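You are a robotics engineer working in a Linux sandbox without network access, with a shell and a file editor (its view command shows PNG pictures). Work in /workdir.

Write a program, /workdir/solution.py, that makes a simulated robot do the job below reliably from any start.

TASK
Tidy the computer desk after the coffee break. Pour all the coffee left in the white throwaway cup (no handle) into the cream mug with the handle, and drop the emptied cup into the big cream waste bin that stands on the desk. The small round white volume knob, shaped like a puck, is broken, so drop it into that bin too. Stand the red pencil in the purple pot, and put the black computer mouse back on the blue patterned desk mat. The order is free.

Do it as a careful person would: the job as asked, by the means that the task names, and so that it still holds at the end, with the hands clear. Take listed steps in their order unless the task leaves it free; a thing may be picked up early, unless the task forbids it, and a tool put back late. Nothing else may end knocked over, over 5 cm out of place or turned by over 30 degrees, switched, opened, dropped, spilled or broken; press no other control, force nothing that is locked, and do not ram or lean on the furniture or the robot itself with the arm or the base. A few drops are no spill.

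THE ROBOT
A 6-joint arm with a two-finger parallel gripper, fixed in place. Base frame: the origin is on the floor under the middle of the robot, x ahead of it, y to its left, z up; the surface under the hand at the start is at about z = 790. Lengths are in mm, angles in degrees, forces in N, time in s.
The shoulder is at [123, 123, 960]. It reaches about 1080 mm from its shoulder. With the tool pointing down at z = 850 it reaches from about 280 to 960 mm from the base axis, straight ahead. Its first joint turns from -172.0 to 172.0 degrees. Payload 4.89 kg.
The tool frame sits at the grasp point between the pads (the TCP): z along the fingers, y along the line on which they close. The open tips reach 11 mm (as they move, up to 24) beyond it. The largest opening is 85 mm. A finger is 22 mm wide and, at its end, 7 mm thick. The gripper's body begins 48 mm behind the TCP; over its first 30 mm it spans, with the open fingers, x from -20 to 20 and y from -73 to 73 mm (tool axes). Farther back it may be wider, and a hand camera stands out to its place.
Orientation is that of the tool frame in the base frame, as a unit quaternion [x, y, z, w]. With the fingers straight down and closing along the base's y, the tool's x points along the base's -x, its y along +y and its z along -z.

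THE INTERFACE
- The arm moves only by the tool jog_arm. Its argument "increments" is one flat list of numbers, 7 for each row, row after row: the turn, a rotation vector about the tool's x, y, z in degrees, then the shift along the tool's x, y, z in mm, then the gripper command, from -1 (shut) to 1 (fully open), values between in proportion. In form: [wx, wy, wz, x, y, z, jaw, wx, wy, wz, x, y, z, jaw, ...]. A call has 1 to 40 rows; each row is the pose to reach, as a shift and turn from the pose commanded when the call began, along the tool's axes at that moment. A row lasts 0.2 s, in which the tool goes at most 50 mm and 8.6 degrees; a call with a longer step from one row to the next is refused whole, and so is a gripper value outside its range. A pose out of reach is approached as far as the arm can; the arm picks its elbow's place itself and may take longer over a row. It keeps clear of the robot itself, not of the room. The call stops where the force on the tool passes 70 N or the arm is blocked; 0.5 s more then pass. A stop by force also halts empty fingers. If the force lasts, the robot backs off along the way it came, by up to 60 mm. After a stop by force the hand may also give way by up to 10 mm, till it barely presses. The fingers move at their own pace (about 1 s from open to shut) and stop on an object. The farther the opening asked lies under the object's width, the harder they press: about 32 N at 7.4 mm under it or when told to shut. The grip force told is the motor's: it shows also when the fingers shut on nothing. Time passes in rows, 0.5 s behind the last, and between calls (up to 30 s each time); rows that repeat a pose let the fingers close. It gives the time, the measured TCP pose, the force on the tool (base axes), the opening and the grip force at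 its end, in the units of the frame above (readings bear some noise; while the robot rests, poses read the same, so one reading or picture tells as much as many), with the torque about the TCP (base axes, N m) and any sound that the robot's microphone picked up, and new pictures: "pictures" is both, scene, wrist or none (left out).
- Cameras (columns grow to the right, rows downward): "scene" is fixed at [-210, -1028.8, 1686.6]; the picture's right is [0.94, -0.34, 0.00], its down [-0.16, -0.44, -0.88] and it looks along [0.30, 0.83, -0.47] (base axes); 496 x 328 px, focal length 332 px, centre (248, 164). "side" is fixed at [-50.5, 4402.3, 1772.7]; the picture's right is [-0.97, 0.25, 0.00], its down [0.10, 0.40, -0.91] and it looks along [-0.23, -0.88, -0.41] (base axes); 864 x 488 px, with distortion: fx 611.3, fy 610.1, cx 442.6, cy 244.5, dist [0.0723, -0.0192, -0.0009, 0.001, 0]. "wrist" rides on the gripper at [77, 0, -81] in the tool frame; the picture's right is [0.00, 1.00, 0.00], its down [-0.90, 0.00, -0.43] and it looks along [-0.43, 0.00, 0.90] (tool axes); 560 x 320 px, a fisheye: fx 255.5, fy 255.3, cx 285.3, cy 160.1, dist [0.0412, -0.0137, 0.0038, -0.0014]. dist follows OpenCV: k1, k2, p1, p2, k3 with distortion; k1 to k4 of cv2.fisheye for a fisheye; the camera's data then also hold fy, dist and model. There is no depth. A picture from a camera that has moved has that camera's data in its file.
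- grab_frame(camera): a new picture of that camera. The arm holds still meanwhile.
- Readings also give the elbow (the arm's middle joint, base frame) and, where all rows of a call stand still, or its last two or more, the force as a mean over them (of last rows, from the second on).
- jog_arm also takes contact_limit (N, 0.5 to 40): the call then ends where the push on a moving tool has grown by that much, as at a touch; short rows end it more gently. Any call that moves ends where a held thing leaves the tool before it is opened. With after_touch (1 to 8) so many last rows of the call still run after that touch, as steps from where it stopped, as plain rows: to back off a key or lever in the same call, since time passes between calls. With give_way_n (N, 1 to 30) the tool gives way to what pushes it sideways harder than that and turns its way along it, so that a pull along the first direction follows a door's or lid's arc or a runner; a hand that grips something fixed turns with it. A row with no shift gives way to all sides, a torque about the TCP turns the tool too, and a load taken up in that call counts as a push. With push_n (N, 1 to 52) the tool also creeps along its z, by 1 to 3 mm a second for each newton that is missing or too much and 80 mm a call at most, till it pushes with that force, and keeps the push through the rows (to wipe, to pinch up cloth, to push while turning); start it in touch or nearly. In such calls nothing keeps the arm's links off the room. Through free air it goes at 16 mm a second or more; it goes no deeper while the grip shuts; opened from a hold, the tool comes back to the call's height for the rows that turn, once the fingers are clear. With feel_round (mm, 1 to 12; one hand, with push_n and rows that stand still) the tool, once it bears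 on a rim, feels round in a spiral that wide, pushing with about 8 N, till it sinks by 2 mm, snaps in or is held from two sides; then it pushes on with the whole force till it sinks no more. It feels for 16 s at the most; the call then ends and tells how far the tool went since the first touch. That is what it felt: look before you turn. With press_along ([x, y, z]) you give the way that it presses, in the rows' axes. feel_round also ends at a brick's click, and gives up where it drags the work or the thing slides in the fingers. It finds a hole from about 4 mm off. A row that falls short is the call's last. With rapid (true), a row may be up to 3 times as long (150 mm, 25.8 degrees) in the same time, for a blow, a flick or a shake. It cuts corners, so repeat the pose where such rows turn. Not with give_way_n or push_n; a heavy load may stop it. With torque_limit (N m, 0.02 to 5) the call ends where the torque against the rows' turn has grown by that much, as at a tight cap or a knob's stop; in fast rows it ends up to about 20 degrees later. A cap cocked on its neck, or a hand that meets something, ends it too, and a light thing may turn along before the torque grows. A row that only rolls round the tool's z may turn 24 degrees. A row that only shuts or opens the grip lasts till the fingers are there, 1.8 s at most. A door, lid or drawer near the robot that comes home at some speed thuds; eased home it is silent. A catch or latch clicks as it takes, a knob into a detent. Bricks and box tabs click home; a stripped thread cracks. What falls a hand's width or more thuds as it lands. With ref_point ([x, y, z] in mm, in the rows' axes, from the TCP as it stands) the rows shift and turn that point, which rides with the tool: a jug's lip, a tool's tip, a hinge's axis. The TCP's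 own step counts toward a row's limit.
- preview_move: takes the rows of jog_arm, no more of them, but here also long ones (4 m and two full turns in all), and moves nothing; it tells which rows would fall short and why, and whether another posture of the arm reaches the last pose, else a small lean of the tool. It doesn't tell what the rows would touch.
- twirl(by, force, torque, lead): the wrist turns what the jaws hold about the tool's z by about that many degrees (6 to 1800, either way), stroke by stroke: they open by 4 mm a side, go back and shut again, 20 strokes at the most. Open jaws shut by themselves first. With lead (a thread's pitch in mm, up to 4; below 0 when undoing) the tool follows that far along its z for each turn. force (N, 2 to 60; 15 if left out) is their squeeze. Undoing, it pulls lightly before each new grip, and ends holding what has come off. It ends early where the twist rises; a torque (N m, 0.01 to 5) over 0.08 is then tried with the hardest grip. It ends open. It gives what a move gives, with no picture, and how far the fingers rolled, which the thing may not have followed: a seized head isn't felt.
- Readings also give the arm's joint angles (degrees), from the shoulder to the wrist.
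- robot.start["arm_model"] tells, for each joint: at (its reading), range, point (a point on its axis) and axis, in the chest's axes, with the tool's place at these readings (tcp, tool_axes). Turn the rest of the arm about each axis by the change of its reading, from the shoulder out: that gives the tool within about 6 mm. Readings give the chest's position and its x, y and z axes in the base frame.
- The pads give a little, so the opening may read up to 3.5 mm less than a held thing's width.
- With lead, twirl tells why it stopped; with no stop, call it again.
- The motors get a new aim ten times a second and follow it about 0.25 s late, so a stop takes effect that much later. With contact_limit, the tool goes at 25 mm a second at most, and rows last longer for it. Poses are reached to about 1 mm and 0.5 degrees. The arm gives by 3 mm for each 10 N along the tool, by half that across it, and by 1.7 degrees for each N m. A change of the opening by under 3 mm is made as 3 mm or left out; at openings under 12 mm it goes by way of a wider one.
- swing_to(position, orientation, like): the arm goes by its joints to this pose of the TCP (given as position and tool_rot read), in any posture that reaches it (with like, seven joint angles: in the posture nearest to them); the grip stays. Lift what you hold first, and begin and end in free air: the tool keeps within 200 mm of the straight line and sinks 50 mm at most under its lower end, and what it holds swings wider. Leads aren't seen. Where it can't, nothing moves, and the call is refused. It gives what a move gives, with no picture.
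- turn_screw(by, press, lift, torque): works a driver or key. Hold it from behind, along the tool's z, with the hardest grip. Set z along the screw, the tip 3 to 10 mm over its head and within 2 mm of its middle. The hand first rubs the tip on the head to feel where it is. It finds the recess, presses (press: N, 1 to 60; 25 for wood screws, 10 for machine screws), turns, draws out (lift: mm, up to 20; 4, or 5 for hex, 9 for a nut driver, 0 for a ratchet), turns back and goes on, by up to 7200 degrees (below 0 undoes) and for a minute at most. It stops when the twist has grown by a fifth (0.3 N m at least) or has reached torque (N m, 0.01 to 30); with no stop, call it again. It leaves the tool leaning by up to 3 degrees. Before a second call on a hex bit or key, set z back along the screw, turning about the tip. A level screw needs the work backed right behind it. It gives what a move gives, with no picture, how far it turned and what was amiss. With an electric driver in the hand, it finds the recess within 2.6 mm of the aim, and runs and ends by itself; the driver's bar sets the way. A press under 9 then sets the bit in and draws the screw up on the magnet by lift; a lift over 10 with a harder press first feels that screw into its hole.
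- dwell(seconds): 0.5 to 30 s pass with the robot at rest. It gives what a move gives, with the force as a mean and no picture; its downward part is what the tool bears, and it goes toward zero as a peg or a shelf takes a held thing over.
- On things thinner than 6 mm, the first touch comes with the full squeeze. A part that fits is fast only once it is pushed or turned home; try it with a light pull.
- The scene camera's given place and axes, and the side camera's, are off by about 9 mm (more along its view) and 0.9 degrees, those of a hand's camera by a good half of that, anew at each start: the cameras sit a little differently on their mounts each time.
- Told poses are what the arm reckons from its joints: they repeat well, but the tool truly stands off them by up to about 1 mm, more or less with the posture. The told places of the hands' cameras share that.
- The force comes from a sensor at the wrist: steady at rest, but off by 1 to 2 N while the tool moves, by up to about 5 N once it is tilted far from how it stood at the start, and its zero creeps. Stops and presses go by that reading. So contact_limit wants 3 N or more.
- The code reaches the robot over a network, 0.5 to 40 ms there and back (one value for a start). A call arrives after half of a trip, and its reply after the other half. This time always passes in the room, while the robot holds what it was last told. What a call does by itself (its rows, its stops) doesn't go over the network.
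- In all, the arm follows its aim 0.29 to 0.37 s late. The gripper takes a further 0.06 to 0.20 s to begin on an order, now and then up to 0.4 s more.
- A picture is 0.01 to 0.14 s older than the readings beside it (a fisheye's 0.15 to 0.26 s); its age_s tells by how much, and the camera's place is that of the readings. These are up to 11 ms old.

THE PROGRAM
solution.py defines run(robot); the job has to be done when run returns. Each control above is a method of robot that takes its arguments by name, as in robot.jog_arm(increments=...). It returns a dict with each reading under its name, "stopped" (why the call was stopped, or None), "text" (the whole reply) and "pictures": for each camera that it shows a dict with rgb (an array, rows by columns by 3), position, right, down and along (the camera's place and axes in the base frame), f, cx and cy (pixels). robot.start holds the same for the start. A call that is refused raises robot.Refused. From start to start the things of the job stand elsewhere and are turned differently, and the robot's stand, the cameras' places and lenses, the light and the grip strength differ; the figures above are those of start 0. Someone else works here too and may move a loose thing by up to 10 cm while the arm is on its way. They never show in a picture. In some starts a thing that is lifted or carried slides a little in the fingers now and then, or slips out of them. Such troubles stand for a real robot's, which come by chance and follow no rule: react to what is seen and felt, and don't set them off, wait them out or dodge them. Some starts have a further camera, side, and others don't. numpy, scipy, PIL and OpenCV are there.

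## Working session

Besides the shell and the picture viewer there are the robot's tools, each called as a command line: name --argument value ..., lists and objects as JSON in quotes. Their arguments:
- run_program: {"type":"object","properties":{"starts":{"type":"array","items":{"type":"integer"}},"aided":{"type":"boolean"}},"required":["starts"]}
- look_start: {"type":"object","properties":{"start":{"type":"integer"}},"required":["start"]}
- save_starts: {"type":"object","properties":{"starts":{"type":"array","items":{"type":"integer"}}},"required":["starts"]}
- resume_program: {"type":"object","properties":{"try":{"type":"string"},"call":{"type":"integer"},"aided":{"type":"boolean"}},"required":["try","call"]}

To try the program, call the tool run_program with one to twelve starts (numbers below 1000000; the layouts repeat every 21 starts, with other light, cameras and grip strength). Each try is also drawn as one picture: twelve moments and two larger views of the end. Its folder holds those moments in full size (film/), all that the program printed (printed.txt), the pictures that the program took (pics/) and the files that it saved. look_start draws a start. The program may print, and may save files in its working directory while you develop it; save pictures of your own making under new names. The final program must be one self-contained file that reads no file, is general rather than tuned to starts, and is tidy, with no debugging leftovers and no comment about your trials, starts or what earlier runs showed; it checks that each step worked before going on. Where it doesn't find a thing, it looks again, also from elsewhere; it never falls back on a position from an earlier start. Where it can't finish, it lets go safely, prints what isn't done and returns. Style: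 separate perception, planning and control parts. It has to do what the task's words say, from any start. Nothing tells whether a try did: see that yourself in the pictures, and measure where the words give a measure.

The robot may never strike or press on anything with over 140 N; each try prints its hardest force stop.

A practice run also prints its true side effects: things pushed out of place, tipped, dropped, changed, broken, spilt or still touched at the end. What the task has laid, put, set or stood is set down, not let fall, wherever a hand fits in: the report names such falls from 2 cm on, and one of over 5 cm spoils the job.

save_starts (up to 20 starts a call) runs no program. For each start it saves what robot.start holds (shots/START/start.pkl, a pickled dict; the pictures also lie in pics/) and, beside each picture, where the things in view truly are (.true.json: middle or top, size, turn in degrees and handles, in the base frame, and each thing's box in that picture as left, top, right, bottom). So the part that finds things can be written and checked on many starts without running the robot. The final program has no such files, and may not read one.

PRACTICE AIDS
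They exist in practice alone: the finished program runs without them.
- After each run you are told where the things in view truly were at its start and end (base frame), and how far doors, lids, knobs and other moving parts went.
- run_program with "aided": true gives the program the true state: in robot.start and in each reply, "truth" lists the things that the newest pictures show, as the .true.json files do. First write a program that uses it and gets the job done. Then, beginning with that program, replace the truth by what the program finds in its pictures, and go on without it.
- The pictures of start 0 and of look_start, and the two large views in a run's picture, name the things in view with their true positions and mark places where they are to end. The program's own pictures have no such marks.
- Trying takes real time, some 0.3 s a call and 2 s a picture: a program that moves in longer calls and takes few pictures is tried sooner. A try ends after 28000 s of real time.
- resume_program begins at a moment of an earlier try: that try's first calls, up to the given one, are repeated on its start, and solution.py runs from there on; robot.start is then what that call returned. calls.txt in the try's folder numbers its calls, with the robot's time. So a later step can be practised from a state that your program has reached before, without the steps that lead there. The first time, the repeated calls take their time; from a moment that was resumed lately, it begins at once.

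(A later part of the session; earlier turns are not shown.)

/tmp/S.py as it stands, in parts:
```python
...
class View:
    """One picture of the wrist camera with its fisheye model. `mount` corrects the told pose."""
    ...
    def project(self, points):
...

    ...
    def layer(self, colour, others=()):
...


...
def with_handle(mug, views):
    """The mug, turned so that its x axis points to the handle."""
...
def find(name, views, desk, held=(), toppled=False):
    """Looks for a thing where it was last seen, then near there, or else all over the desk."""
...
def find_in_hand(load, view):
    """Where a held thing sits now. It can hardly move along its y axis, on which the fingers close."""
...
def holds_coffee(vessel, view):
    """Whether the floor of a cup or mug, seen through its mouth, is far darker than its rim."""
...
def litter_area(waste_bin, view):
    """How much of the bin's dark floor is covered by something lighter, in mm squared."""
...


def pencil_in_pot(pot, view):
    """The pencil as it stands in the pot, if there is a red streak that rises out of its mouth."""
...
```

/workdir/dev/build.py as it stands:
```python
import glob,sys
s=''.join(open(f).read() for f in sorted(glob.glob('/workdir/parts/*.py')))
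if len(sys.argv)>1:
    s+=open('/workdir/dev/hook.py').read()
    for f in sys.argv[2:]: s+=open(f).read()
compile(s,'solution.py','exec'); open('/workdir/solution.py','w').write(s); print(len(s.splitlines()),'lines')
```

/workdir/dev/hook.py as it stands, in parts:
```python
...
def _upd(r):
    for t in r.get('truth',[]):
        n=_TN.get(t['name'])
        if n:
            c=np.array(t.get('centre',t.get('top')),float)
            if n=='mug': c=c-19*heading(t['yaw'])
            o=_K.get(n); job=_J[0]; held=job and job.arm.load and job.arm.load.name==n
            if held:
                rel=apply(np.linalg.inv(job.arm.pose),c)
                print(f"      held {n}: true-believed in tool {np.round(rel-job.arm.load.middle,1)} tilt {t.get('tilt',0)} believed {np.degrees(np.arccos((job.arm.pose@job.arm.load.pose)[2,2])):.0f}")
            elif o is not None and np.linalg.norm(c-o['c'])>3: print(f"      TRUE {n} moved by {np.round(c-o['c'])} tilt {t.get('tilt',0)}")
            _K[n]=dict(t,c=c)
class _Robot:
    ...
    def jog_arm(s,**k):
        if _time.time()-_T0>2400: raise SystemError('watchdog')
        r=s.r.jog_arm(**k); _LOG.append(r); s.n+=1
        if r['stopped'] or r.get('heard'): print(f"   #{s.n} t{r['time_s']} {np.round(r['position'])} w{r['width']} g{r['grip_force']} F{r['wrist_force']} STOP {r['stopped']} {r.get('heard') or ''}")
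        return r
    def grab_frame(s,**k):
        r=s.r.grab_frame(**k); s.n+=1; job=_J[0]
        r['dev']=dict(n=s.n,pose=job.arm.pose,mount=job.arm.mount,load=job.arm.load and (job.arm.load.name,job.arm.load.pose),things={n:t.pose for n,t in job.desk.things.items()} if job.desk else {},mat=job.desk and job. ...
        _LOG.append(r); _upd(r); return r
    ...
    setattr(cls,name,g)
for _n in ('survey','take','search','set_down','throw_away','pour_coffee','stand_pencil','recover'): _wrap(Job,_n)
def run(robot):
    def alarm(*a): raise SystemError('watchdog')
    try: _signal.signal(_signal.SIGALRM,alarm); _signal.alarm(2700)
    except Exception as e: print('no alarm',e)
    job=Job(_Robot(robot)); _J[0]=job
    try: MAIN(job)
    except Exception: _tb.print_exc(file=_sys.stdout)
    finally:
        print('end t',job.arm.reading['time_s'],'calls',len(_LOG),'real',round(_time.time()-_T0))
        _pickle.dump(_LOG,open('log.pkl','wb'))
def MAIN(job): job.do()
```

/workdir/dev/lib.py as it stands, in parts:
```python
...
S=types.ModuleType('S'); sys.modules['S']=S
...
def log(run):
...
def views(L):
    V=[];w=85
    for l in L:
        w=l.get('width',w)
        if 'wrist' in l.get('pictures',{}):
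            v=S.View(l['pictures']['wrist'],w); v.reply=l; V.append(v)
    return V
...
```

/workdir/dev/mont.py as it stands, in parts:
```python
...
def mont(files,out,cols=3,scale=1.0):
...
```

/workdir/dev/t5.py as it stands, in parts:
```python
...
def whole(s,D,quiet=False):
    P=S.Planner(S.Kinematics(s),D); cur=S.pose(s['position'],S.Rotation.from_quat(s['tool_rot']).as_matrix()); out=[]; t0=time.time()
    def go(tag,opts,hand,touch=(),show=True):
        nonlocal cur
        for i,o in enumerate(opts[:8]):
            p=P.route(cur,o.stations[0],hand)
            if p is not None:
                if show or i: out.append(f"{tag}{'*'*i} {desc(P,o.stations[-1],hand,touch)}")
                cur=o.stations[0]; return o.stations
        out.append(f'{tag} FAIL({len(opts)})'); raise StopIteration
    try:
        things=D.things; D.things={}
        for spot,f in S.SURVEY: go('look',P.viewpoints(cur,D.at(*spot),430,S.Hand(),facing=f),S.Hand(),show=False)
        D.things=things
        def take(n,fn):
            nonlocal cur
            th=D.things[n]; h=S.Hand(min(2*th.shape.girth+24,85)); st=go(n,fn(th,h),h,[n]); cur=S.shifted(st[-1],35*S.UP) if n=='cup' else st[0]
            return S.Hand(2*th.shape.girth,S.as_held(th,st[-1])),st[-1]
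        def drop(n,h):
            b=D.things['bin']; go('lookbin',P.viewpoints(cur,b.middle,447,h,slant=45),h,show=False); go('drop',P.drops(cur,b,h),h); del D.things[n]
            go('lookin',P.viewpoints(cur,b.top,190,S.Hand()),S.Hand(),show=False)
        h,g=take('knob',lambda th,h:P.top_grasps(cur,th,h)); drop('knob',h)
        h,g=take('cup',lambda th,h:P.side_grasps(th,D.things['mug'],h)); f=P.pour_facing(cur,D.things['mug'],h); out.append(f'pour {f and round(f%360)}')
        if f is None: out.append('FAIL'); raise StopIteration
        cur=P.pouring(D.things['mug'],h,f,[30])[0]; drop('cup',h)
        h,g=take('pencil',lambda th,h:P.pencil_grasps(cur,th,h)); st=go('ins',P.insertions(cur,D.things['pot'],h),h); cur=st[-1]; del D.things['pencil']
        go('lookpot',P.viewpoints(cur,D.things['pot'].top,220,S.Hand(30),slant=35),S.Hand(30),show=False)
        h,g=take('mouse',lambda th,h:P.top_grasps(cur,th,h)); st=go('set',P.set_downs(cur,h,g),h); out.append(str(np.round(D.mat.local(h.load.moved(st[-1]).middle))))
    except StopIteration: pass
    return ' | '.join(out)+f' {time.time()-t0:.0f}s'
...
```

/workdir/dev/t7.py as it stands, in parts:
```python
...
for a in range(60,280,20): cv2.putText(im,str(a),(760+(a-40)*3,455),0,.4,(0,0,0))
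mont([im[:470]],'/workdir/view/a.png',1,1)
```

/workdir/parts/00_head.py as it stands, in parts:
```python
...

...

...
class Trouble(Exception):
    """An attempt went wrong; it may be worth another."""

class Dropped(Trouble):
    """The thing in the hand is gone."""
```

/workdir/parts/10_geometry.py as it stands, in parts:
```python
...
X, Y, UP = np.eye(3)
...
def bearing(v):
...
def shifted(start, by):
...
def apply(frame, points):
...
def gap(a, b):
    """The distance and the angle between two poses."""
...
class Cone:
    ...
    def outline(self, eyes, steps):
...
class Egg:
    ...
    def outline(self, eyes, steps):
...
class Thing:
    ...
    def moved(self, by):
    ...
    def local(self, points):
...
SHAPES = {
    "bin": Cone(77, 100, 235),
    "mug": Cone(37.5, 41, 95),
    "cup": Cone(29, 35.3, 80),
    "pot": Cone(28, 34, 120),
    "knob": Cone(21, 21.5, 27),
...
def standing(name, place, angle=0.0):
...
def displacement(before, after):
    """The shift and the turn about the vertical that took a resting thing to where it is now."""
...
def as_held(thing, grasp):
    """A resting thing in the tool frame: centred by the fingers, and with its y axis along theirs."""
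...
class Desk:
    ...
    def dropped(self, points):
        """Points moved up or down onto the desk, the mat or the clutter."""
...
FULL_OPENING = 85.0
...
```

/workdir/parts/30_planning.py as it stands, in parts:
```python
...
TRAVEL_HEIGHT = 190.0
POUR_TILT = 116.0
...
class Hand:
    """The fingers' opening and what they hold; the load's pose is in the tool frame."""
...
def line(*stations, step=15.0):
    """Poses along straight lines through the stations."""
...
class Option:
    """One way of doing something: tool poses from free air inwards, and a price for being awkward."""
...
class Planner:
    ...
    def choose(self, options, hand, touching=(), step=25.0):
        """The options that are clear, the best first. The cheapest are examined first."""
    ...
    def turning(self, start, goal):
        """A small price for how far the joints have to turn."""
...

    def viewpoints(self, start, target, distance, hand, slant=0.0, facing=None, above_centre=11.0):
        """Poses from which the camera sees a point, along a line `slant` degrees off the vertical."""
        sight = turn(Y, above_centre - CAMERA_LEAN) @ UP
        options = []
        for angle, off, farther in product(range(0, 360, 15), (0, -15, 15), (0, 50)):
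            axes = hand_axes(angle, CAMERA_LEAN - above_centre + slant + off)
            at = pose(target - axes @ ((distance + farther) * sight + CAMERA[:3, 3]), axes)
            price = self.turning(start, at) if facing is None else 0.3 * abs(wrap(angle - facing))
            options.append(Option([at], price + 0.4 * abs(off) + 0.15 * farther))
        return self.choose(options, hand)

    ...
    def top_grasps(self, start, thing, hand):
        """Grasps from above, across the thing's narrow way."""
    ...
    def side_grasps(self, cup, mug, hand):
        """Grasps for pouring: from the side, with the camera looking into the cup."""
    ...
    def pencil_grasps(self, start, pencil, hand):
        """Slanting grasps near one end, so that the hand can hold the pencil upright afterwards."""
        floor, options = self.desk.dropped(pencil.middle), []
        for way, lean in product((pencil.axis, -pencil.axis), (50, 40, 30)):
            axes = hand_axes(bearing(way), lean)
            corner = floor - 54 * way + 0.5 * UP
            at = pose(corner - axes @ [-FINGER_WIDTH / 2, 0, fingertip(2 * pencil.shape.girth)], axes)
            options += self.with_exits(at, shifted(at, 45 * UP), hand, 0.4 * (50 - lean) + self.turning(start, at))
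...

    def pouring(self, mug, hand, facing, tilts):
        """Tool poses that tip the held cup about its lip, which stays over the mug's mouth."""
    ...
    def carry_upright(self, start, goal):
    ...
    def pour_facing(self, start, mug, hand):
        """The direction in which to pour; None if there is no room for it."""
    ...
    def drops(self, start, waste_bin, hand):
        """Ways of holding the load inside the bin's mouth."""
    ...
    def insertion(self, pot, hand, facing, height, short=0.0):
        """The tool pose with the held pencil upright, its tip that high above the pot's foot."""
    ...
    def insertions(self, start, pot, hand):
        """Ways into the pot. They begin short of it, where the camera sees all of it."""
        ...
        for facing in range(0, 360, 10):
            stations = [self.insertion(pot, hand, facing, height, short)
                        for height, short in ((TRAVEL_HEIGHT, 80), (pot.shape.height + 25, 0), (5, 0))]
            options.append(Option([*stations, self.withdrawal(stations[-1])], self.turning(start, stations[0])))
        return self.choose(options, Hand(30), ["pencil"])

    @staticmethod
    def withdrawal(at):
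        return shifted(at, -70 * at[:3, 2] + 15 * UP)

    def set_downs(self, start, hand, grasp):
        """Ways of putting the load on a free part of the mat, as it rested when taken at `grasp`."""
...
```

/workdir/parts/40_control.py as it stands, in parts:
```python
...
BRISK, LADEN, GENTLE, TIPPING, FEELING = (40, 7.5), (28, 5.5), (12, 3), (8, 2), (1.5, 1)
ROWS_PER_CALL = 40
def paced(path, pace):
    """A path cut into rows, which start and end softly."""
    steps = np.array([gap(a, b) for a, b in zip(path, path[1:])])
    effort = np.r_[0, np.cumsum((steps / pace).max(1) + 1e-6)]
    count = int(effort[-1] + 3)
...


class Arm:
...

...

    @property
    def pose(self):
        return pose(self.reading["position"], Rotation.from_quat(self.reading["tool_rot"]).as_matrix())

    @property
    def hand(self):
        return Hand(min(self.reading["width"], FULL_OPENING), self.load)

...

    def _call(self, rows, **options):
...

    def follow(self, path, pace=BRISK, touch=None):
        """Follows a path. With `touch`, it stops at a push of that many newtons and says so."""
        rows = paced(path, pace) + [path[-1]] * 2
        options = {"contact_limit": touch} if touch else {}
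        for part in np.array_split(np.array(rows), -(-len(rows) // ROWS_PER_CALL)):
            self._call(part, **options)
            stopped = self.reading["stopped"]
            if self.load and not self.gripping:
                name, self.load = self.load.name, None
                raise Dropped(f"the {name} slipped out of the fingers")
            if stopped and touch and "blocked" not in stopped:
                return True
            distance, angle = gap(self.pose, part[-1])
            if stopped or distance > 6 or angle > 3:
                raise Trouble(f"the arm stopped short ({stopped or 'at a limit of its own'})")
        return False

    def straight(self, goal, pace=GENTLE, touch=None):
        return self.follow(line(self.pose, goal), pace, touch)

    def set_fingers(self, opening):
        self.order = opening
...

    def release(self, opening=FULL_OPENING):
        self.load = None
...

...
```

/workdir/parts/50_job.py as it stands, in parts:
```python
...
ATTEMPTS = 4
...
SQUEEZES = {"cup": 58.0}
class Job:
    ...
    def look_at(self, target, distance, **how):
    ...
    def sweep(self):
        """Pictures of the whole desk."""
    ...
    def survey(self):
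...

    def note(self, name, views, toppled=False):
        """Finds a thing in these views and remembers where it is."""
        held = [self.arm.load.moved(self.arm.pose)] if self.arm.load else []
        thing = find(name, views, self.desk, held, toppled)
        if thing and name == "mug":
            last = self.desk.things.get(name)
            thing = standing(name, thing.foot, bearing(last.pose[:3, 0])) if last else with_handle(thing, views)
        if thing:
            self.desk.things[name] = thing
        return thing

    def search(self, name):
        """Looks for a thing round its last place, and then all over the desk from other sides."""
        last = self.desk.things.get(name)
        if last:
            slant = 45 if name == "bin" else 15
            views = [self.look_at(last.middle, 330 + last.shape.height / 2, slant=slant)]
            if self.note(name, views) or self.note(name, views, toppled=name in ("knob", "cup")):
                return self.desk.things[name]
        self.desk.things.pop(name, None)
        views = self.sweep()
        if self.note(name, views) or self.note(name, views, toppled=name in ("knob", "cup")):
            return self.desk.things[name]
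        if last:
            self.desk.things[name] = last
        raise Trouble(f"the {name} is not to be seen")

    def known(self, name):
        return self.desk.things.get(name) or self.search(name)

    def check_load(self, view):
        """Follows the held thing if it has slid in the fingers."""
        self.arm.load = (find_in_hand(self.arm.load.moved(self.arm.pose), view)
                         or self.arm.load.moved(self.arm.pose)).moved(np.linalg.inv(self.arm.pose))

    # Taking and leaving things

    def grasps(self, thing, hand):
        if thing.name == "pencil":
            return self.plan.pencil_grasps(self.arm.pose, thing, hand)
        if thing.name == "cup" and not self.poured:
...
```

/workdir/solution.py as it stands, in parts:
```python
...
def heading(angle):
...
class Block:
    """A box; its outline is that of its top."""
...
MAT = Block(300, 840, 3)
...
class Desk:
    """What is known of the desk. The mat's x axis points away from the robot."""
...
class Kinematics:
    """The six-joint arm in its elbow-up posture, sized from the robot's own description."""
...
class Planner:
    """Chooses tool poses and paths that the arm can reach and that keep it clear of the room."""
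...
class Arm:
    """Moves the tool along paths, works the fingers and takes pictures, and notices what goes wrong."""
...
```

```bash
cd /workdir; python3 - <<'E'
s=open('parts/00_head.py').read()
s=s.replace('''class Dropped(Trouble):
    """The thing in the hand is gone."""
''','''class Dropped(Trouble):
    """The thing in the hand is gone; `thing` is where it would be had it stayed."""

    def __init__(self, thing):
        super().__init__(f"the {thing.name} slipped out of the fingers")
        self.thing = thing
''')
open('parts/00_head.py','w').write(s)
s=open('parts/40_control.py').read()
old=s[s.index('    def follow('):s.index('    def straight(')]
new='''    def follow(self, path, pace=BRISK, touch=None):
        """Follows a path. With `touch`, it stops at a push of that many newtons and says so.
        Where it is blocked, it goes back a little along the way it came."""
        rows = np.array(paced(path, pace) + [path[-1]] * 2)
        options = {"contact_limit": touch} if touch else {}
        for part in np.array_split(rows, -(-len(rows) // ROWS_PER_CALL)):
            self._call(part, **options)
            stopped = self.reading["stopped"]
            if self.load and not self.gripping:
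                lost, self.load = self.held, None
                raise Dropped(lost)
            if stopped and touch and "blocked" not in stopped:
                return True
            distance, angle = gap(self.pose, part[-1])
            if stopped or distance > 6 or angle > 3:
                reached = np.argmin([sum(gap(self.pose, row)) for row in rows])
                self._call(paced(line(self.pose, *rows[max(reached - 4, 0):reached][::-1], step=5), LADEN)[:ROWS_PER_CALL])
                raise Trouble(f"the arm stopped short ({stopped or 'at a limit of its own'})")
        return False

'''
s=s.replace(old,new)
s=s.replace('''    @property
    def gripping(self):''','''    @property
    def held(self):
        """The load in the base frame."""
        return self.load.moved(self.pose)

    @property
    def gripping(self):''')
s=s.replace('''    steps = np.array([gap(a, b) for a, b in zip(path, path[1:])])
''','''    path = np.concatenate([path, path[-1:]])
    steps = np.array([gap(a, b) for a, b in zip(path, path[1:])])
''')
s=s.replace('''    def release(self''','''    def pause(self, seconds):
        self._call([self.pose] * round(seconds / 0.2))

    def release(self''')
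open('parts/40_control.py','w').write(s)
s=open('parts/30_planning.py').read()
s=s.replace("corner = floor - 54 * way + 0.5 * UP","corner = floor - 58 * way")
s=s.replace('return self.choose(options, Hand(30), ["pencil"])','return self.choose(options, hand, ["pot"])')
s=s.replace('''slant=0.0, facing=None, above_centre=11.0):
        """Poses from which the camera sees a point, along a line `slant` degrees off the vertical."""
''','''slant=0.0, facing=None):
        """Poses from which the camera sees a point past the fingers and their load, along a line
        `slant` degrees off the vertical."""
        above_centre = 19 if hand.load else 11
''')
s=s.replace('''            stations = [self.insertion(pot, hand, facing, height, short)
                        for height, short in ((TRAVEL_HEIGHT, 80), (pot.shape.height + 25, 0), (5, 0))]
            options.append(Option([*stations, self.withdrawal(stations[-1])], self.turning(start, stations[0])))
''','''            stations = [self.insertion(pot, hand, facing, height, short)
                        for height, short in ((TRAVEL_HEIGHT, 80), (pot.shape.height + 25, 0), (5, 0))]
            options.append(Option(stations, self.turning(start, stations[0])))
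''')
s=s.replace('''    @staticmethod
    def withdrawal(at):
        return shifted(at, -70 * at[:3, 2] + 15 * UP)

''','')
open('parts/30_planning.py','w').write(s)

s=open('parts/50_job.py').read()
s=s[:s.index('    def note(')]+'''    def note(self, name, views, toppled=False):
        """Finds a thing in these views and remembers where it is."""
        thing = find(name, views, self.desk, [self.arm.held] if self.arm.load else [], toppled)
        if thing and name == "mug":
            last = self.desk.things.get(name)
            thing = standing(name, thing.foot, bearing(last.pose[:3, 0])) if last else with_handle(thing, views)
        if thing:
            self.desk.things[name] = thing
        return thing

    def search(self, name):
        """Looks for a thing round its last place, and then all over the desk from other sides."""
        def spotted(views):
            return self.note(name, views) or (name in ("knob", "cup") and self.note(name, views, toppled=True))

        last = self.desk.things.get(name)
        if last and spotted([self.look_at(last.middle, 330 + last.shape.height / 2, slant=45 if name == "bin" else 15)]):
            return self.desk.things[name]
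        views = self.sweep()
        self.desk.things.pop(name, None)
        if spotted(views):
            return self.desk.things[name]
        raise Trouble(f"the {name} is not to be seen")

    def known(self, name):
        return self.desk.things.get(name) or self.search(name)

    def watch(self, name):
        """Looks how the load sits in the fingers now, and where the thing is that it is meant for."""
        view = self.arm.view()
        self.arm.load = (find_in_hand(self.arm.held, view) or self.arm.held).moved(np.linalg.inv(self.arm.pose))
        return self.note(name, [view])

    # Taking and leaving things

    def grasps(self, thing, hand):
        if thing.name == "pencil":
            return self.plan.pencil_grasps(self.arm.pose, thing, hand)
        if thing.name == "cup" and not self.poured:
            if not thing.upright:
                raise Trouble("the cup has fallen over")
            return self.plan.side_grasps(thing, self.known("mug"), hand)
        return self.plan.top_grasps(self.arm.pose, thing, hand)

    def close_in(self, name):
        """Brings the open fingers round a thing, looking again at each station. Gives the stations,
        or None if the thing turns out to be elsewhere; the hand is then back in free air."""
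        thing = self.known(name)
        self.arm.set_fingers(min(2 * thing.shape.girth + 24, FULL_OPENING))
        stations = self.go(self.grasps(thing, self.arm.hand))
        for reached, slack in enumerate((15, 12, 0.08 * self.arm.order + 1)):
            if reached == 1:
                self.arm.straight(stations[1], LADEN)
            bumped = reached == 2 and self.arm.straight(shifted(stations[2], 4 * UP), touch=8)
            seen = self.note(name, [self.arm.view()])
            move = displacement(thing, seen or thing)
            if bumped or not seen or gap(move @ stations[2], stations[2])[0] > slack or gap(move, pose())[1] > 12:
                self.arm.follow(line(self.arm.pose, *stations[:reached][::-1]), LADEN)
                if not seen:
                    self.search(name)
                return None
            stations, thing = [move @ station for station in stations], seen
        return stations

    def take(self, name):
        """Picks a thing up, unless it is in the hand already. A full cup is only lifted a little."""
        if self.arm.load:
            return
        stations = next(filter(None, (self.close_in(name) for _ in range(5))), None)
        if stations is None:
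            raise Trouble(f"the hand did not get round the {name}")
        (above, before, at), thing, opening = stations, self.desk.things[name], self.arm.order
        if self.arm.straight(shifted(at, -4 * UP * (name == "pencil")), FEELING, touch=4):
            self.arm.straight(shifted(self.arm.pose, 0.6 * UP))
        self.arm.set_fingers(SQUEEZES.get(name, 0.0))
        if not self.arm.gripping or abs(self.arm.hand.opening - 2 * thing.shape.girth) > 9:
            self.arm.release(opening)
            self.arm.follow(line(self.arm.pose, before, above), GENTLE)
            raise Trouble(f"the fingers missed the {name}")
        self.grasp, self.arm.load = self.arm.pose, as_held(thing, self.arm.pose)
        del self.desk.things[name]
        self.arm.straight(shifted(self.grasp, 35 * UP))
        if name != "cup" or self.poured:
            self.arm.follow(line(self.arm.pose, shifted(at, 60 * UP), above), LADEN)

    def set_down(self):
        """Puts the load on a free part of the mat, feeling for the touch, and clears the hand."""
        load = self.arm.load
        above, before, at = self.go(self.plan.set_downs(self.arm.pose, self.arm.hand, self.grasp))
        self.arm.straight(shifted(before, 20 * UP), LADEN)
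        if not self.arm.straight(shifted(at, -15 * UP), FEELING, touch=4):
            raise Trouble(f"the {load.name} did not meet the mat")
        self.desk.things[load.name] = load.moved(at)
        self.arm.release(min(self.arm.hand.opening + 25, FULL_OPENING))
        self.arm.follow(line(self.arm.pose, shifted(before, 30 * UP), above), LADEN)

    def throw_away(self, name):
        self.take(name)
        waste_bin = self.search("bin")
        try:
            above, inside = self.go(self.plan.drops(self.arm.pose, waste_bin, self.arm.hand))
            if self.arm.straight(inside, touch=8):
                self.arm.straight(above)
                raise Trouble(f"the {name} met something on its way into the bin")
            self.arm.release()
            self.arm.straight(above, LADEN)
        except Dropped as dropped:
            print(f"Trouble: {dropped}.")
        before, self.litter = self.litter, litter_area(waste_bin, self.look_at(waste_bin.top, 190))
        print("LITTER", before, self.litter)
        if self.litter < before + 400 and self.note(name, self.sweep(), toppled=True):
            raise Trouble(f"the {name} missed the bin")

    # The steps

    def bin_knob(self):
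        self.throw_away("knob")

    def pour_coffee(self):
        self.take("cup")
        self.watch("mug")
        facing = self.plan.pour_facing(self.arm.pose, self.known("mug"), self.arm.hand)
        if facing is None:
            raise Trouble("there is no room for pouring")

        def tipping(first, last):
            tilts = np.linspace(first, last, int(abs(last - first) / 3) + 1)
            return self.plan.pouring(self.desk.things["mug"], self.arm.hand, facing, tilts)

        self.arm.follow(self.plan.carry_upright(self.arm.pose, tipping(0, 0)[0]), GENTLE)
        for low, high in ((0, 25), (25, 45), (45, 70), (70, POUR_TILT)):
            if low:
                self.watch("mug")
            self.arm.follow(line(self.arm.pose, *tipping(low, high)), TIPPING)
        self.arm.pause(2)
        self.arm.follow(line(self.arm.pose, *tipping(POUR_TILT, 30)), LADEN)
        print("COFFEE", holds_coffee(self.arm.held, self.arm.view()))
        self.poured = True

    def bin_cup(self):
        if not self.poured:
            raise Trouble("the cup is not empty")
        self.throw_away("cup")

    def stand_pencil(self):
        self.take("pencil")
        self.watch("pot")
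        stations = self.go(self.plan.insertions(self.arm.pose, self.known("pot"), self.arm.hand))
        facing = bearing((stations[0] @ self.arm.load.pose)[:3, 0])

        def tip_at(height):
            return self.plan.insertion(self.desk.things["pot"], self.arm.hand, facing, height)

        for _ in range(2):
            self.watch("pot")
            self.arm.straight(tip_at(SHAPES["pot"].height + 25))
        if self.arm.straight(tip_at(30), touch=4):
            self.arm.straight(tip_at(TRAVEL_HEIGHT))
            raise Trouble("the pencil met something on its way into the pot")
        self.arm.straight(tip_at(-8), FEELING, touch=3.5)
        self.arm.release(24)
        self.arm.straight(shifted(self.arm.pose, 15 * UP - 70 * self.arm.pose[:3, 2]))
        pot = self.desk.things["pot"]
        print("PENCIL", pencil_in_pot(pot, self.look_at(pot.top, 240, slant=35)))

    def return_mouse(self):
        self.take("mouse")
        self.set_down()
        print("MOUSE", self.note("mouse", [self.arm.view()]))

    def recover(self, trouble):
        """After a slip, the thing is looked for first under the place where it was lost."""
        if isinstance(trouble, Dropped):
            lost = trouble.thing
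            self.arm.release(min(2 * lost.shape.girth + 24, FULL_OPENING))
            self.desk.things[lost.name] = standing(lost.name, self.desk.dropped(lost.middle))
            self.search(lost.name)

    def attempt(self, step):
        trouble = None
        for _ in range(ATTEMPTS):
            try:
                self.recover(trouble)
                step()
                return True
            except Trouble as new_trouble:
                print(f"Trouble: {new_trouble}.")
                trouble = new_trouble
        return False

    def do(self):
        self.survey()
        for step in (self.bin_knob, self.pour_coffee, self.bin_cup, self.stand_pencil, self.return_mouse):
            self.attempt(step)


def run(robot):
    Job(robot).do()
'''
open('parts/50_job.py','w').write(s)
E
python3 dev/build.py dev; cd dev; sed -i "s/; del D.things\[n\]$//; s/; del D.things\['pencil'\]//; s/st=go(n,fn(th,h),h,\[n\]);/st=go(n,fn(th,h),h,[n]); del D.things[n];/" t5.py; python3 t5.py 4
```

```text
1526 lines
4 [ -74. -713.] knob f195 l0 b0 c45 | drop f210 l15 b0 c46 | cup f295 l62 b0 c34 | pour 275 | drop f210 l15 b0 c39 | pencil f270 l50 b0 c35 | ins f270 l-40 b0 c25 | mouse f175 l-14 b0 c32 | set f180 l-14 b0 c31 | [ -10. -360.   22.] 2s
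```

run_program --starts '[4]' --aided true

```text
start 4: the program ran to its end; ended at 281 s after 121 calls; force stops 0; side effects: none; picture: runs/013_start4/film.png
truly, at the start (base frame, mm): mixing cup middle [530.0, 210.0, 833.0], turned 180.0 degrees; mug middle [590.0, 32.0, 840.0], turned -90.0 degrees; volume knob middle [610.0, 530.0, 807.0], turned 180.0 degrees; pencil middle [500.0, 430.0, 797.0], turned -90.0 degrees; printed pot top [620.0, 350.0, 797.0], turned 180.0 degrees; fan test stand middle [-909.0, 3494.0, 893.0], turned 0.0 degrees; computer mouse middle [686.0, -309.0, 808.0], turned 85.0 degrees; desk mat middle [595.0, 180.0, 791.0], turned 180.0 degrees
truly, at the end (base frame, mm): mixing cup middle [546.0, -521.0, 834.0], turned -33.0 degrees; mug middle [590.0, 32.0, 840.0], turned -90.0 degrees; volume knob middle [507.0, -486.0, 815.0], turned -55.0 degrees; pencil middle [620.0, 367.0, 880.0], turned -89.0 degrees; printed pot top [620.0, 350.0, 797.0], turned 180.0 degrees; fan test stand middle [-909.0, 3494.0, 893.0], turned 0.0 degrees; computer mouse middle [535.0, 220.0, 811.0], turned 91.0 degrees; desk mat middle [595.0, 180.0, 791.0], turned 180.0 degrees; printed pot middle [620.0, 350.0, 853.0], turned 180.0 degrees; wrist rest middle [495.0, 0.0, 799.0], turned 180.0 degrees; keyboard middle [725.0, 80.0, 808.0], turned -90.0 degrees; memory stick middle [843.0, 232.0, 819.0], turned -90.0 degrees; memory stick middle [843.0, 254.0, 815.0], turned -90.0 degrees; memory stick middle [843.0, 276.0, 819.0], turned -90.0 degrees; memory stick middle [843.0, 298.0, 815.0], turned -90.0 degrees; memory stick hub middle [845.0, 265.0, 798.0], turned -90.0 degrees
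truly, parts that move: drive dock copy button slides from 0 (shut) to 4 (open) mm: -0 at the start, -0 to -0 on the way, -0 at the end; middle computer fan turns from 0 (shut) to 360 (open) degrees: 0 at the start, 0 to 0 on the way, 0 at the end; top computer fan turns from 0 (shut) to 360 (open) degrees: 0 at the start, 0 to 0 on the way, 0 at the end; small printer file dial turns from 0 (shut) to 120 (open) degrees: 0 at the start, 0 to 0 on the way, 0 at the end; bottom computer fan turns from 0 (shut) to 360 (open) degrees: 0 at the start, 0 to 0 on the way, 0 at the end; small printer door turns from 0 (shut) to 110 (open) degrees: 0 at the start, 0 to 0 on the way, 0 at the end
3.6 [499. 496. 816.] w32.0 g0.0 F[-2.1, 2.5, 1.0] STOP stopped in row 8: the force on the tool changed by as much as was asked; the commanded pose now lies on the row's line, as far along as the tool got 
      held pencil: true-believed in tool [-2.7 -0.2 -2.9] tilt 34 believed 90
      TRUE pot moved by [  0.   0. -56.] tilt 0
      TRUE pot moved by [ 0.  0. 56.] tilt 0
      held pencil: true-believed in tool [-2.  -0.1 -3.4] tilt 90 believed 180
      TRUE pot moved by [  0.   0. -56.] tilt 0
      TRUE pot moved by [ 0.  0. 56.] tilt 0
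   find pot #93 1v -> None  0.1s
      held pencil: true-believed in tool [-2.7  0.9 -4.8] tilt 91 believed 180
      TRUE pot moved by [  0.   0. -56.] tilt 0
      TRUE pot moved by [ 0.  0. 56.] tilt 0
   #98 t225.2 [620. 323. 948.] w6.8 g30.9 F[2.3, -0.2, 0.3] STOP stopped in row 26: the force on the tool changed by as much as was asked; the commanded pose now lies on the row's line, as far along as the tool got 
      TRUE pencil moved by [  -1.   18. -150.] tilt 75
      TRUE pot moved by [  0.   0. -56.] tilt 0
      TRUE pot moved by [ 0.  0. 56.] tilt 0
PENCIL Thing(name='pencil', shape=Cone(foot=3.7, top=3.7, height=174, band=()), pose=array([[ 9.93526421e-01,  1.28134168e-02, -1.12876333e-01,
         6.31100273e+02],
       [ 1.28134167e-02,  9.74637885e-01,  2.23420700e-01,
         3.46739862e+02],
       [ 1.12876333e-01, -2.23420700e-01,  9.68164306e-01,
         7.97000000e+02],
       [ 0.00000000e+00,  0.00000000e+00,  0.00000000e+00,
         1.00000000e+00]]))
recover #102 t234.8 real 378
take('mouse',) #102 t234.8 real 378
      TRUE pot moved by [  0.   0. -56.] tilt 0
      TRUE bin moved by [  0.   0. 115.] tilt 0
set_down #114 t259.5 real 410
   #118 t276.7 [535. 220. 814.] w65.9 g31.7 F[-0.3, 0.0, -0.1] STOP stopped in row 14: the force on the tool changed by as much as was asked; the commanded pose now lies on the row's line, as far along as the tool got 
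      TRUE mouse moved by [-151.  529.    3.] tilt 0
      TRUE pot moved by [ 0.  0. 56.] tilt 0
MOUSE Thing(name='mouse', shape=Egg(length=116, width=66, height=38), pose=array([[-9.99437770e-01, -3.35282530e-02,  4.53662392e-17,
         5.34189817e+02],
       [ 3.35282530e-02, -9.99437770e-01,  4.19221856e-18,
         2.18691386e+02],
       [-5.28107470e-17, -6.82715719e-18,  1.00000000e+00,
         7.92999805e+02],
       [ 0.00000000e+00,  0.00000000e+00,  0.00000000e+00,
         1.00000000e+00]]))
end t 280.9 calls 122 real 448
```

```bash
cd /workdir; grep -v "TRUE pot\|TRUE bin" runs/013_start4/printed.txt | head -60 | cut -c1-170
```

```text
survey #0 t0.0 real 0
   find bin #10 6v -> [ 525. -532.  908.] err [-1.2  1.5] 0.5s
   find mug #10 6v -> [589.  50. 840.] err [-1.  -0.7] 1.0s
   find cup #10 6v -> [529. 211. 833.] err [-1.2  0.6] 0.9s
   find pot #10 6v -> [621. 349. 853.] err [ 1.1 -0.9] 1.0s
   find knob #10 6v -> [609. 532. 806.] err [-0.8  2.2] 0.9s
   find pencil #10 6v -> [500. 425. 797.] err [-0.3 -5.4] 0.2s
   find mouse #10 6v -> [ 685. -308.  809.] err [-1.3  0.7] 7.0s
recover #10 t20.4 real 38
throw_away('knob',) #10 t20.4 real 38
take('knob',) #10 t20.4 real 38
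search('bin',) #22 t58.3 real 80
      held knob: true-believed in tool [-0.5 -0.3  0.3] tilt 52 believed 52
   #27 t76.0 [ 527. -530. 1016.] w85.3 g0.0 F[0.1, -0.2, 0.9] STOP None thud
      TRUE knob moved by [-160. -217. -290.] tilt 90
LITTER 0.0 1260.0
recover #30 t80.1 real 112
pour_coffee #30 t80.1 real 112
take('cup',) #30 t80.1 real 112
      held cup: true-believed in tool [0.6 0.8 0.8] tilt 0 believed 0
      held cup: true-believed in tool [ 1.9 -0.6 -1.2] tilt 25 believed 25
      held cup: true-believed in tool [6.3 1.2 1.3] tilt 41 believed 45
      held cup: true-believed in tool [ 1.8 -0.  -0.5] tilt 68 believed 70
      held cup: true-believed in tool [ 4.3  0.6 -1. ] tilt 28 believed 30
COFFEE 0.64057106
recover #53 t133.0 real 219
throw_away('cup',) #53 t133.0 real 219
take('cup',) #53 t133.0 real 219
search('bin',) #53 t133.0 real 219
      held cup: true-believed in tool [ 4.5  0.4 -1.4] tilt 4 believed 7
   #58 t149.2 [ 522. -532. 1019.] w85.3 g0.0 F[-0.4, -0.6, 0.8] STOP None thud
      TRUE cup moved by [ -53. -272. -273.] tilt 0
      TRUE knob moved by [-2.  9.  0.] tilt 90
LITTER 1260.0 6057.0
recover #61 t153.7 real 253
stand_pencil #61 t153.7 real 253
take('pencil',) #61 t153.7 real 253
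   #69 t170.1 [500. 495. 816.] w31.3 g0.0 F[-1.9, 2.0, 1.1] STOP stopped in row 8: the force on the tool changed by as much as was asked; the commanded pose now lies on t
   #74 t178.3 [500. 495. 984.] w0.0 g25.0 F[-2.1, 2.2, 0.1] STOP stopped in row 7: the held thing left the tool; the commanded pose is now the measured one thud
Trouble: the pencil slipped out of the fingers.
recover #74 t178.3 real 289
search('pencil',) #75 t179.8 real 291
stand_pencil #77 t182.5 real 295
take('pencil',) #77 t182.5 real 295
   #85 t193.6 [499. 496. 816.] w32.0 g0.0 F[-2.1, 2.5, 1.0] STOP stopped in row 8: the force on the tool changed by as much as was asked; the commanded pose now lies on t
      held pencil: true-believed in tool [-2.7 -0.2 -2.9] tilt 34 believed 90
      held pencil: true-believed in tool [-2.  -0.1 -3.4] tilt 90 believed 180
   find pot #93 1v -> None  0.1s
      held pencil: true-believed in tool [-2.7  0.9 -4.8] tilt 91 believed 180
   #98 t225.2 [620. 323. 948.] w6.8 g30.9 F[2.3, -0.2, 0.3] STOP stopped in row 26: the force on the tool changed by as much as was asked; the commanded pose now lies on 
      TRUE pencil moved by [  -1.   18. -150.] tilt 75
PENCIL Thing(name='pencil', shape=Cone(foot=3.7, top=3.7, height=174, band=()), pose=array([[ 9.93526421e-01,  1.28134168e-02, -1.12876333e-01,
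         6.31100273e+02],
       [ 1.28134167e-02,  9.74637885e-01,  2.23420700e-01,
         3.46739862e+02],
       [ 1.12876333e-01, -2.23420700e-01,  9.68164306e-01,
         7.97000000e+02],
       [ 0.00000000e+00,  0.00000000e+00,  0.00000000e+00,
         1.00000000e+00]]))
recover #102 t234.8 real 378
```

View /workdir/runs/013_start4/film.png

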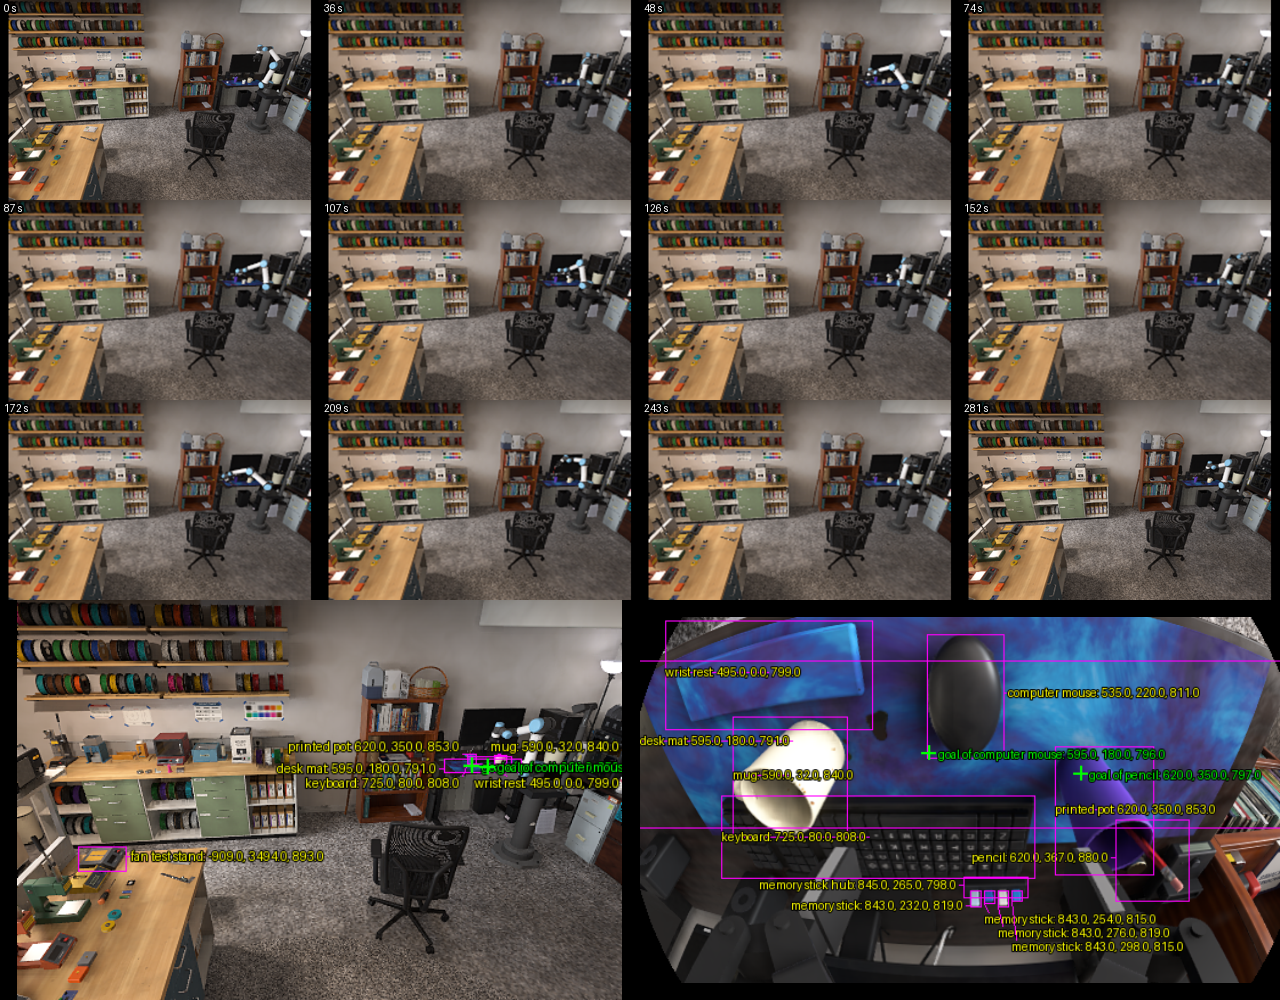

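```bash
cd /workdir; cat >> dev/lib.py <<'E'
def show(run,a,b,out='/workdir/view/a.png',cols=3,scale=1.0,over=True,pick=None):
    L=log(run); ims=[]; w=85
    for i,l in enumerate(L):
        w=l.get('width',w)
        if 'dev' in l and (a<=i<=b if pick is None else i in pick):
            v=S.View(l['pictures']['wrist'],w); d=l['dev']; v.mount=d['mount']
            th=[S.Thing(n,S.SHAPES[n],p) for n,p in d['things'].items()]
            if d['load']: th.append(S.Thing(d['load'][0],S.SHAPES[d['load'][0]],d['pose']@d['load'][1]))
            im=v.rgb.copy()
            if over:
                for t in th:
                    line=S.apply(t.pose,t.shape.outline(t.local(v.eye)[None],8)[0])
                    for p in v.project(line):
                        if 0<=p[0]<559 and 0<=p[1]<319: im[int(p[1]+.5),int(p[0]+.5)]=(0,255,0)
            cv2.putText(im,f"#{i} "+' '.join(d['caller'][-2:]),(30,14),0,.45,(255,255,0)); ims.append(im)
    mont(ims,out,cols,scale)
E
cd dev; python3 -c "
from lib import *
show('013',36,62)"
```

```text
(no output)
```

View /workdir/view/a.png

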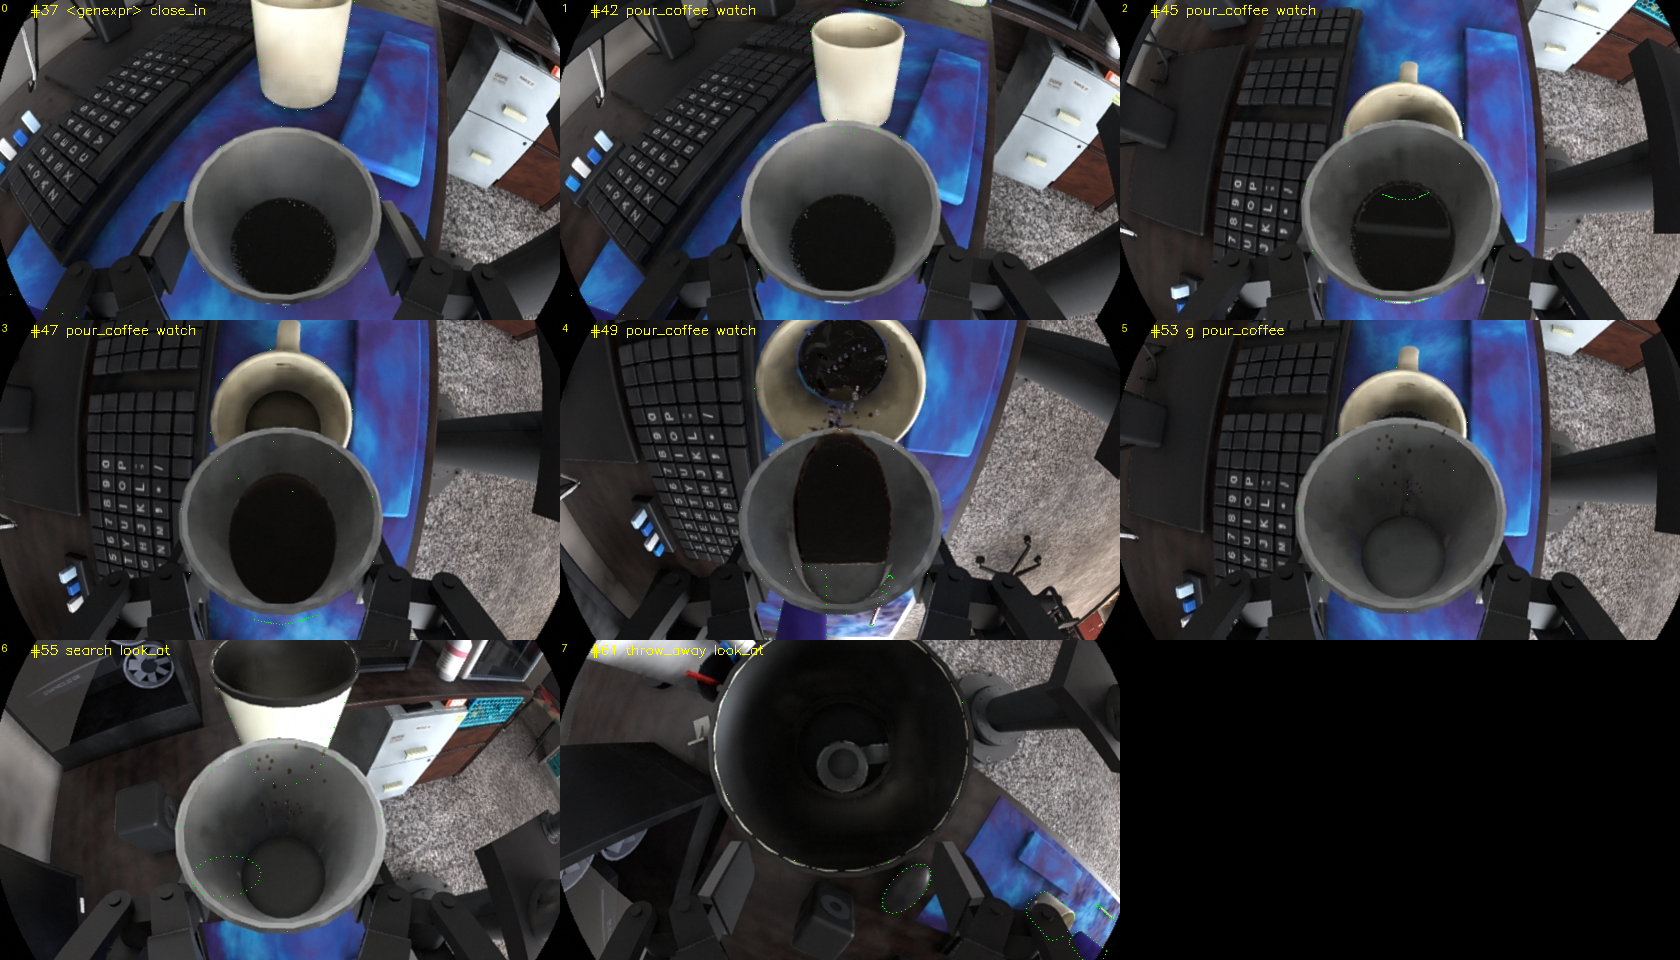

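```bash
cd /workdir/dev; python3 -c "
from lib import *
L=log('013')
ims=[]
def crop(i,P,r=70):
    l=L[i]; v=S.View(l['pictures']['wrist'],85); v.mount=l['dev']['mount']; u=v.project(np.array(P,float)).astype(int); x=int(np.clip(u[0],r,560-r)); y=int(np.clip(u[1],r,320-r))
    return cv2.resize(v.rgb[y-r:y+r,x-r:x+r],(560,560),interpolation=cv2.INTER_CUBIC)
last=[i for i,l in enumerate(L) if 'dev' in l][-1]
ims=[crop(49,[590,62,890]),crop(last,[570,100,810]),crop(64,[570,100,810])]
mont(ims,'/workdir/view/a.png',3,1)
l=L[last]; v=S.View(l['pictures']['wrist'],85); v.mount=l['dev']['mount']
g=v.rgb.sum(2); P=np.stack(np.meshgrid(np.arange(540,620),np.arange(95,170),[793],indexing='ij'),-1)[:,:,0]; b=v.layer(S.brightness).at(P*1.); m=b<30; print(P[m].mean(0),m.sum())
"
```

```text
[558.915 131.13  793.   ] 200
```

View /workdir/view/a.png

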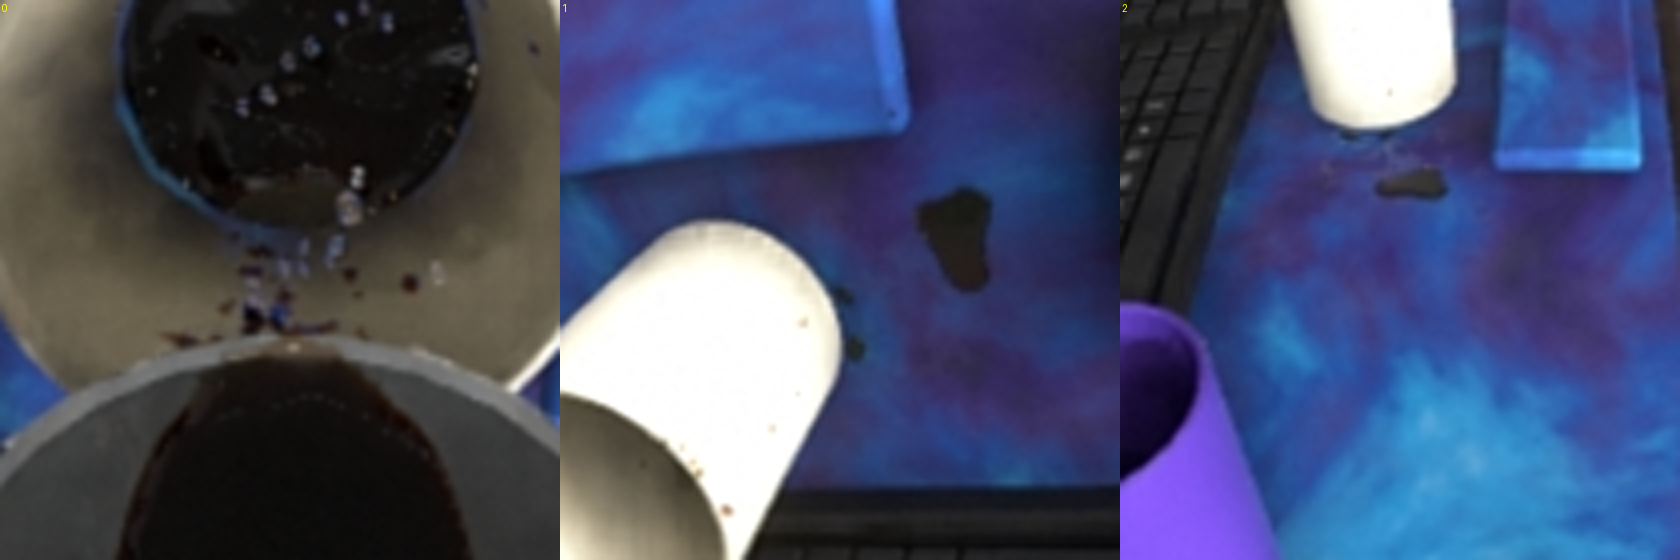

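```bash
cd /workdir; python3 - <<'E'
s=open('dev/hook.py').read()
s=s.replace("mat=job.desk and job.desk.mat.pose,","mat=job.desk and job.desk.mat.pose,clutter=[(c.shape.length,c.shape.width,c.shape.height,c.pose) for c in job.desk.clutter] if job.desk else [],order=job.arm.order,grasp=job.grasp,poured=job.poured,litter=job.litter,")
s=s.replace("    job=Job(_Robot(robot)); _J[0]=job","    job=MAKE(_Robot(robot)); _J[0]=job")
s=s.replace("def MAIN(job)","def MAKE(r): return Job(r)\ndef MAIN(job)")
s=s.replace("            if n=='mug': c=c-19","            if n in('pot','bin') and 'top' not in t: continue\n            if n=='mug': c=c-19")
s=s.replace("STOP {r['stopped']} ","STOP {(r['stopped'] or '')[:60]} ")
s=s.replace("'stand_pencil','recover')","'stand_pencil')")
s=s.replace("""            if held:
                rel=apply(np.linalg.inv(job.arm.pose),c)
                print(""","""            if held:
                rel=apply(np.linalg.inv(job.arm.pose),c)
                if np.linalg.norm(rel-job.arm.load.middle)>(7 if n in('pencil','cup') else 4) or _VERBOSE: print(""")
open('dev/hook.py','w').write(s)
E
cat > dev/resume.py <<'E'
# usage: resume.py RUN INDEX main.py  -> builds solution.py that goes on from call INDEX-1
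from lib import *
import base64,subprocess
L=log(sys.argv[1]); i=int(sys.argv[2]); d=dict(L[i]['dev']); d['start']={k:L[0][k] for k in('arm_model','chest position')}
def plain(x):
    if isinstance(x,dict): return {k:plain(v) for k,v in x.items()}
    if isinstance(x,(list,tuple)): return [plain(v) for v in x]
    return x.tolist() if hasattr(x,'tolist') else x
open('/tmp/res.py','w').write(f'''
def MAKE(r):
    d={plain(d)!r}
    A=lambda x: None if x is None else np.array(x)
    j=Job.__new__(Job); j.arm=Arm(r); j.kinematics=Kinematics(d['start']); j.arm.mount=A(d['mount']); j.arm.order=d.get('order',58.)
    j.desk=Desk(Thing('mat',MAT,A(d['mat'])),{{n:Thing(n,SHAPES[n],A(p)) for n,p in d['things'].items()}},[Thing('clutter',Block(*c[:3]),A(c[3])) for c in d.get('clutter',[])])
    j.plan=Planner(j.kinematics,j.desk); j.grasp=A(d.get('grasp')); j.poured=d.get('poured',False); j.litter=d.get('litter',0)
    if d['load']: j.arm.load=Thing(d['load'][0],SHAPES[d['load'][0]],A(d['load'][1]))
    return j
''')
subprocess.run(['python3','/workdir/dev/build.py','dev','/tmp/res.py',sys.argv[3]]); print('resume at call',i-1)
E
cat > dev/m_pour.py <<'E'
SPEED,LIP=5,-8
def MAIN(job):
    a=job.arm; mug=job.desk.things['mug']; facing=bearing(a.held.pose[:3,0])
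    def tipping(f,l): return [shifted(p,(LIP+12)*heading(facing)) for p in job.plan.pouring(mug,a.hand,facing,np.linspace(f,l,int(abs(l-f)/3)+1))]
    a.follow(line(a.pose,*tipping(25,116)),(30,SPEED)); a.pause(2); a.view()
    a.follow(line(a.pose,*tipping(116,30)),LADEN); a.view()
    v=job.look_at(mug.foot-60*heading(facing),230,slant=30,facing=facing)
E
head -50 runs/013_start4/calls.txt | tail -8; cd dev; python3 resume.py 013 45 /workdir/dev/m_pour.py
```

```text
43 106.7 s jog_arm
44 110.8 s jog_arm
45 110.8 s grab_frame
46 114.6 s jog_arm
47 114.6 s grab_frame
48 119.0 s jog_arm
49 119.0 s grab_frame
50 125.6 s jog_arm
1544 lines
resume at call 44
```

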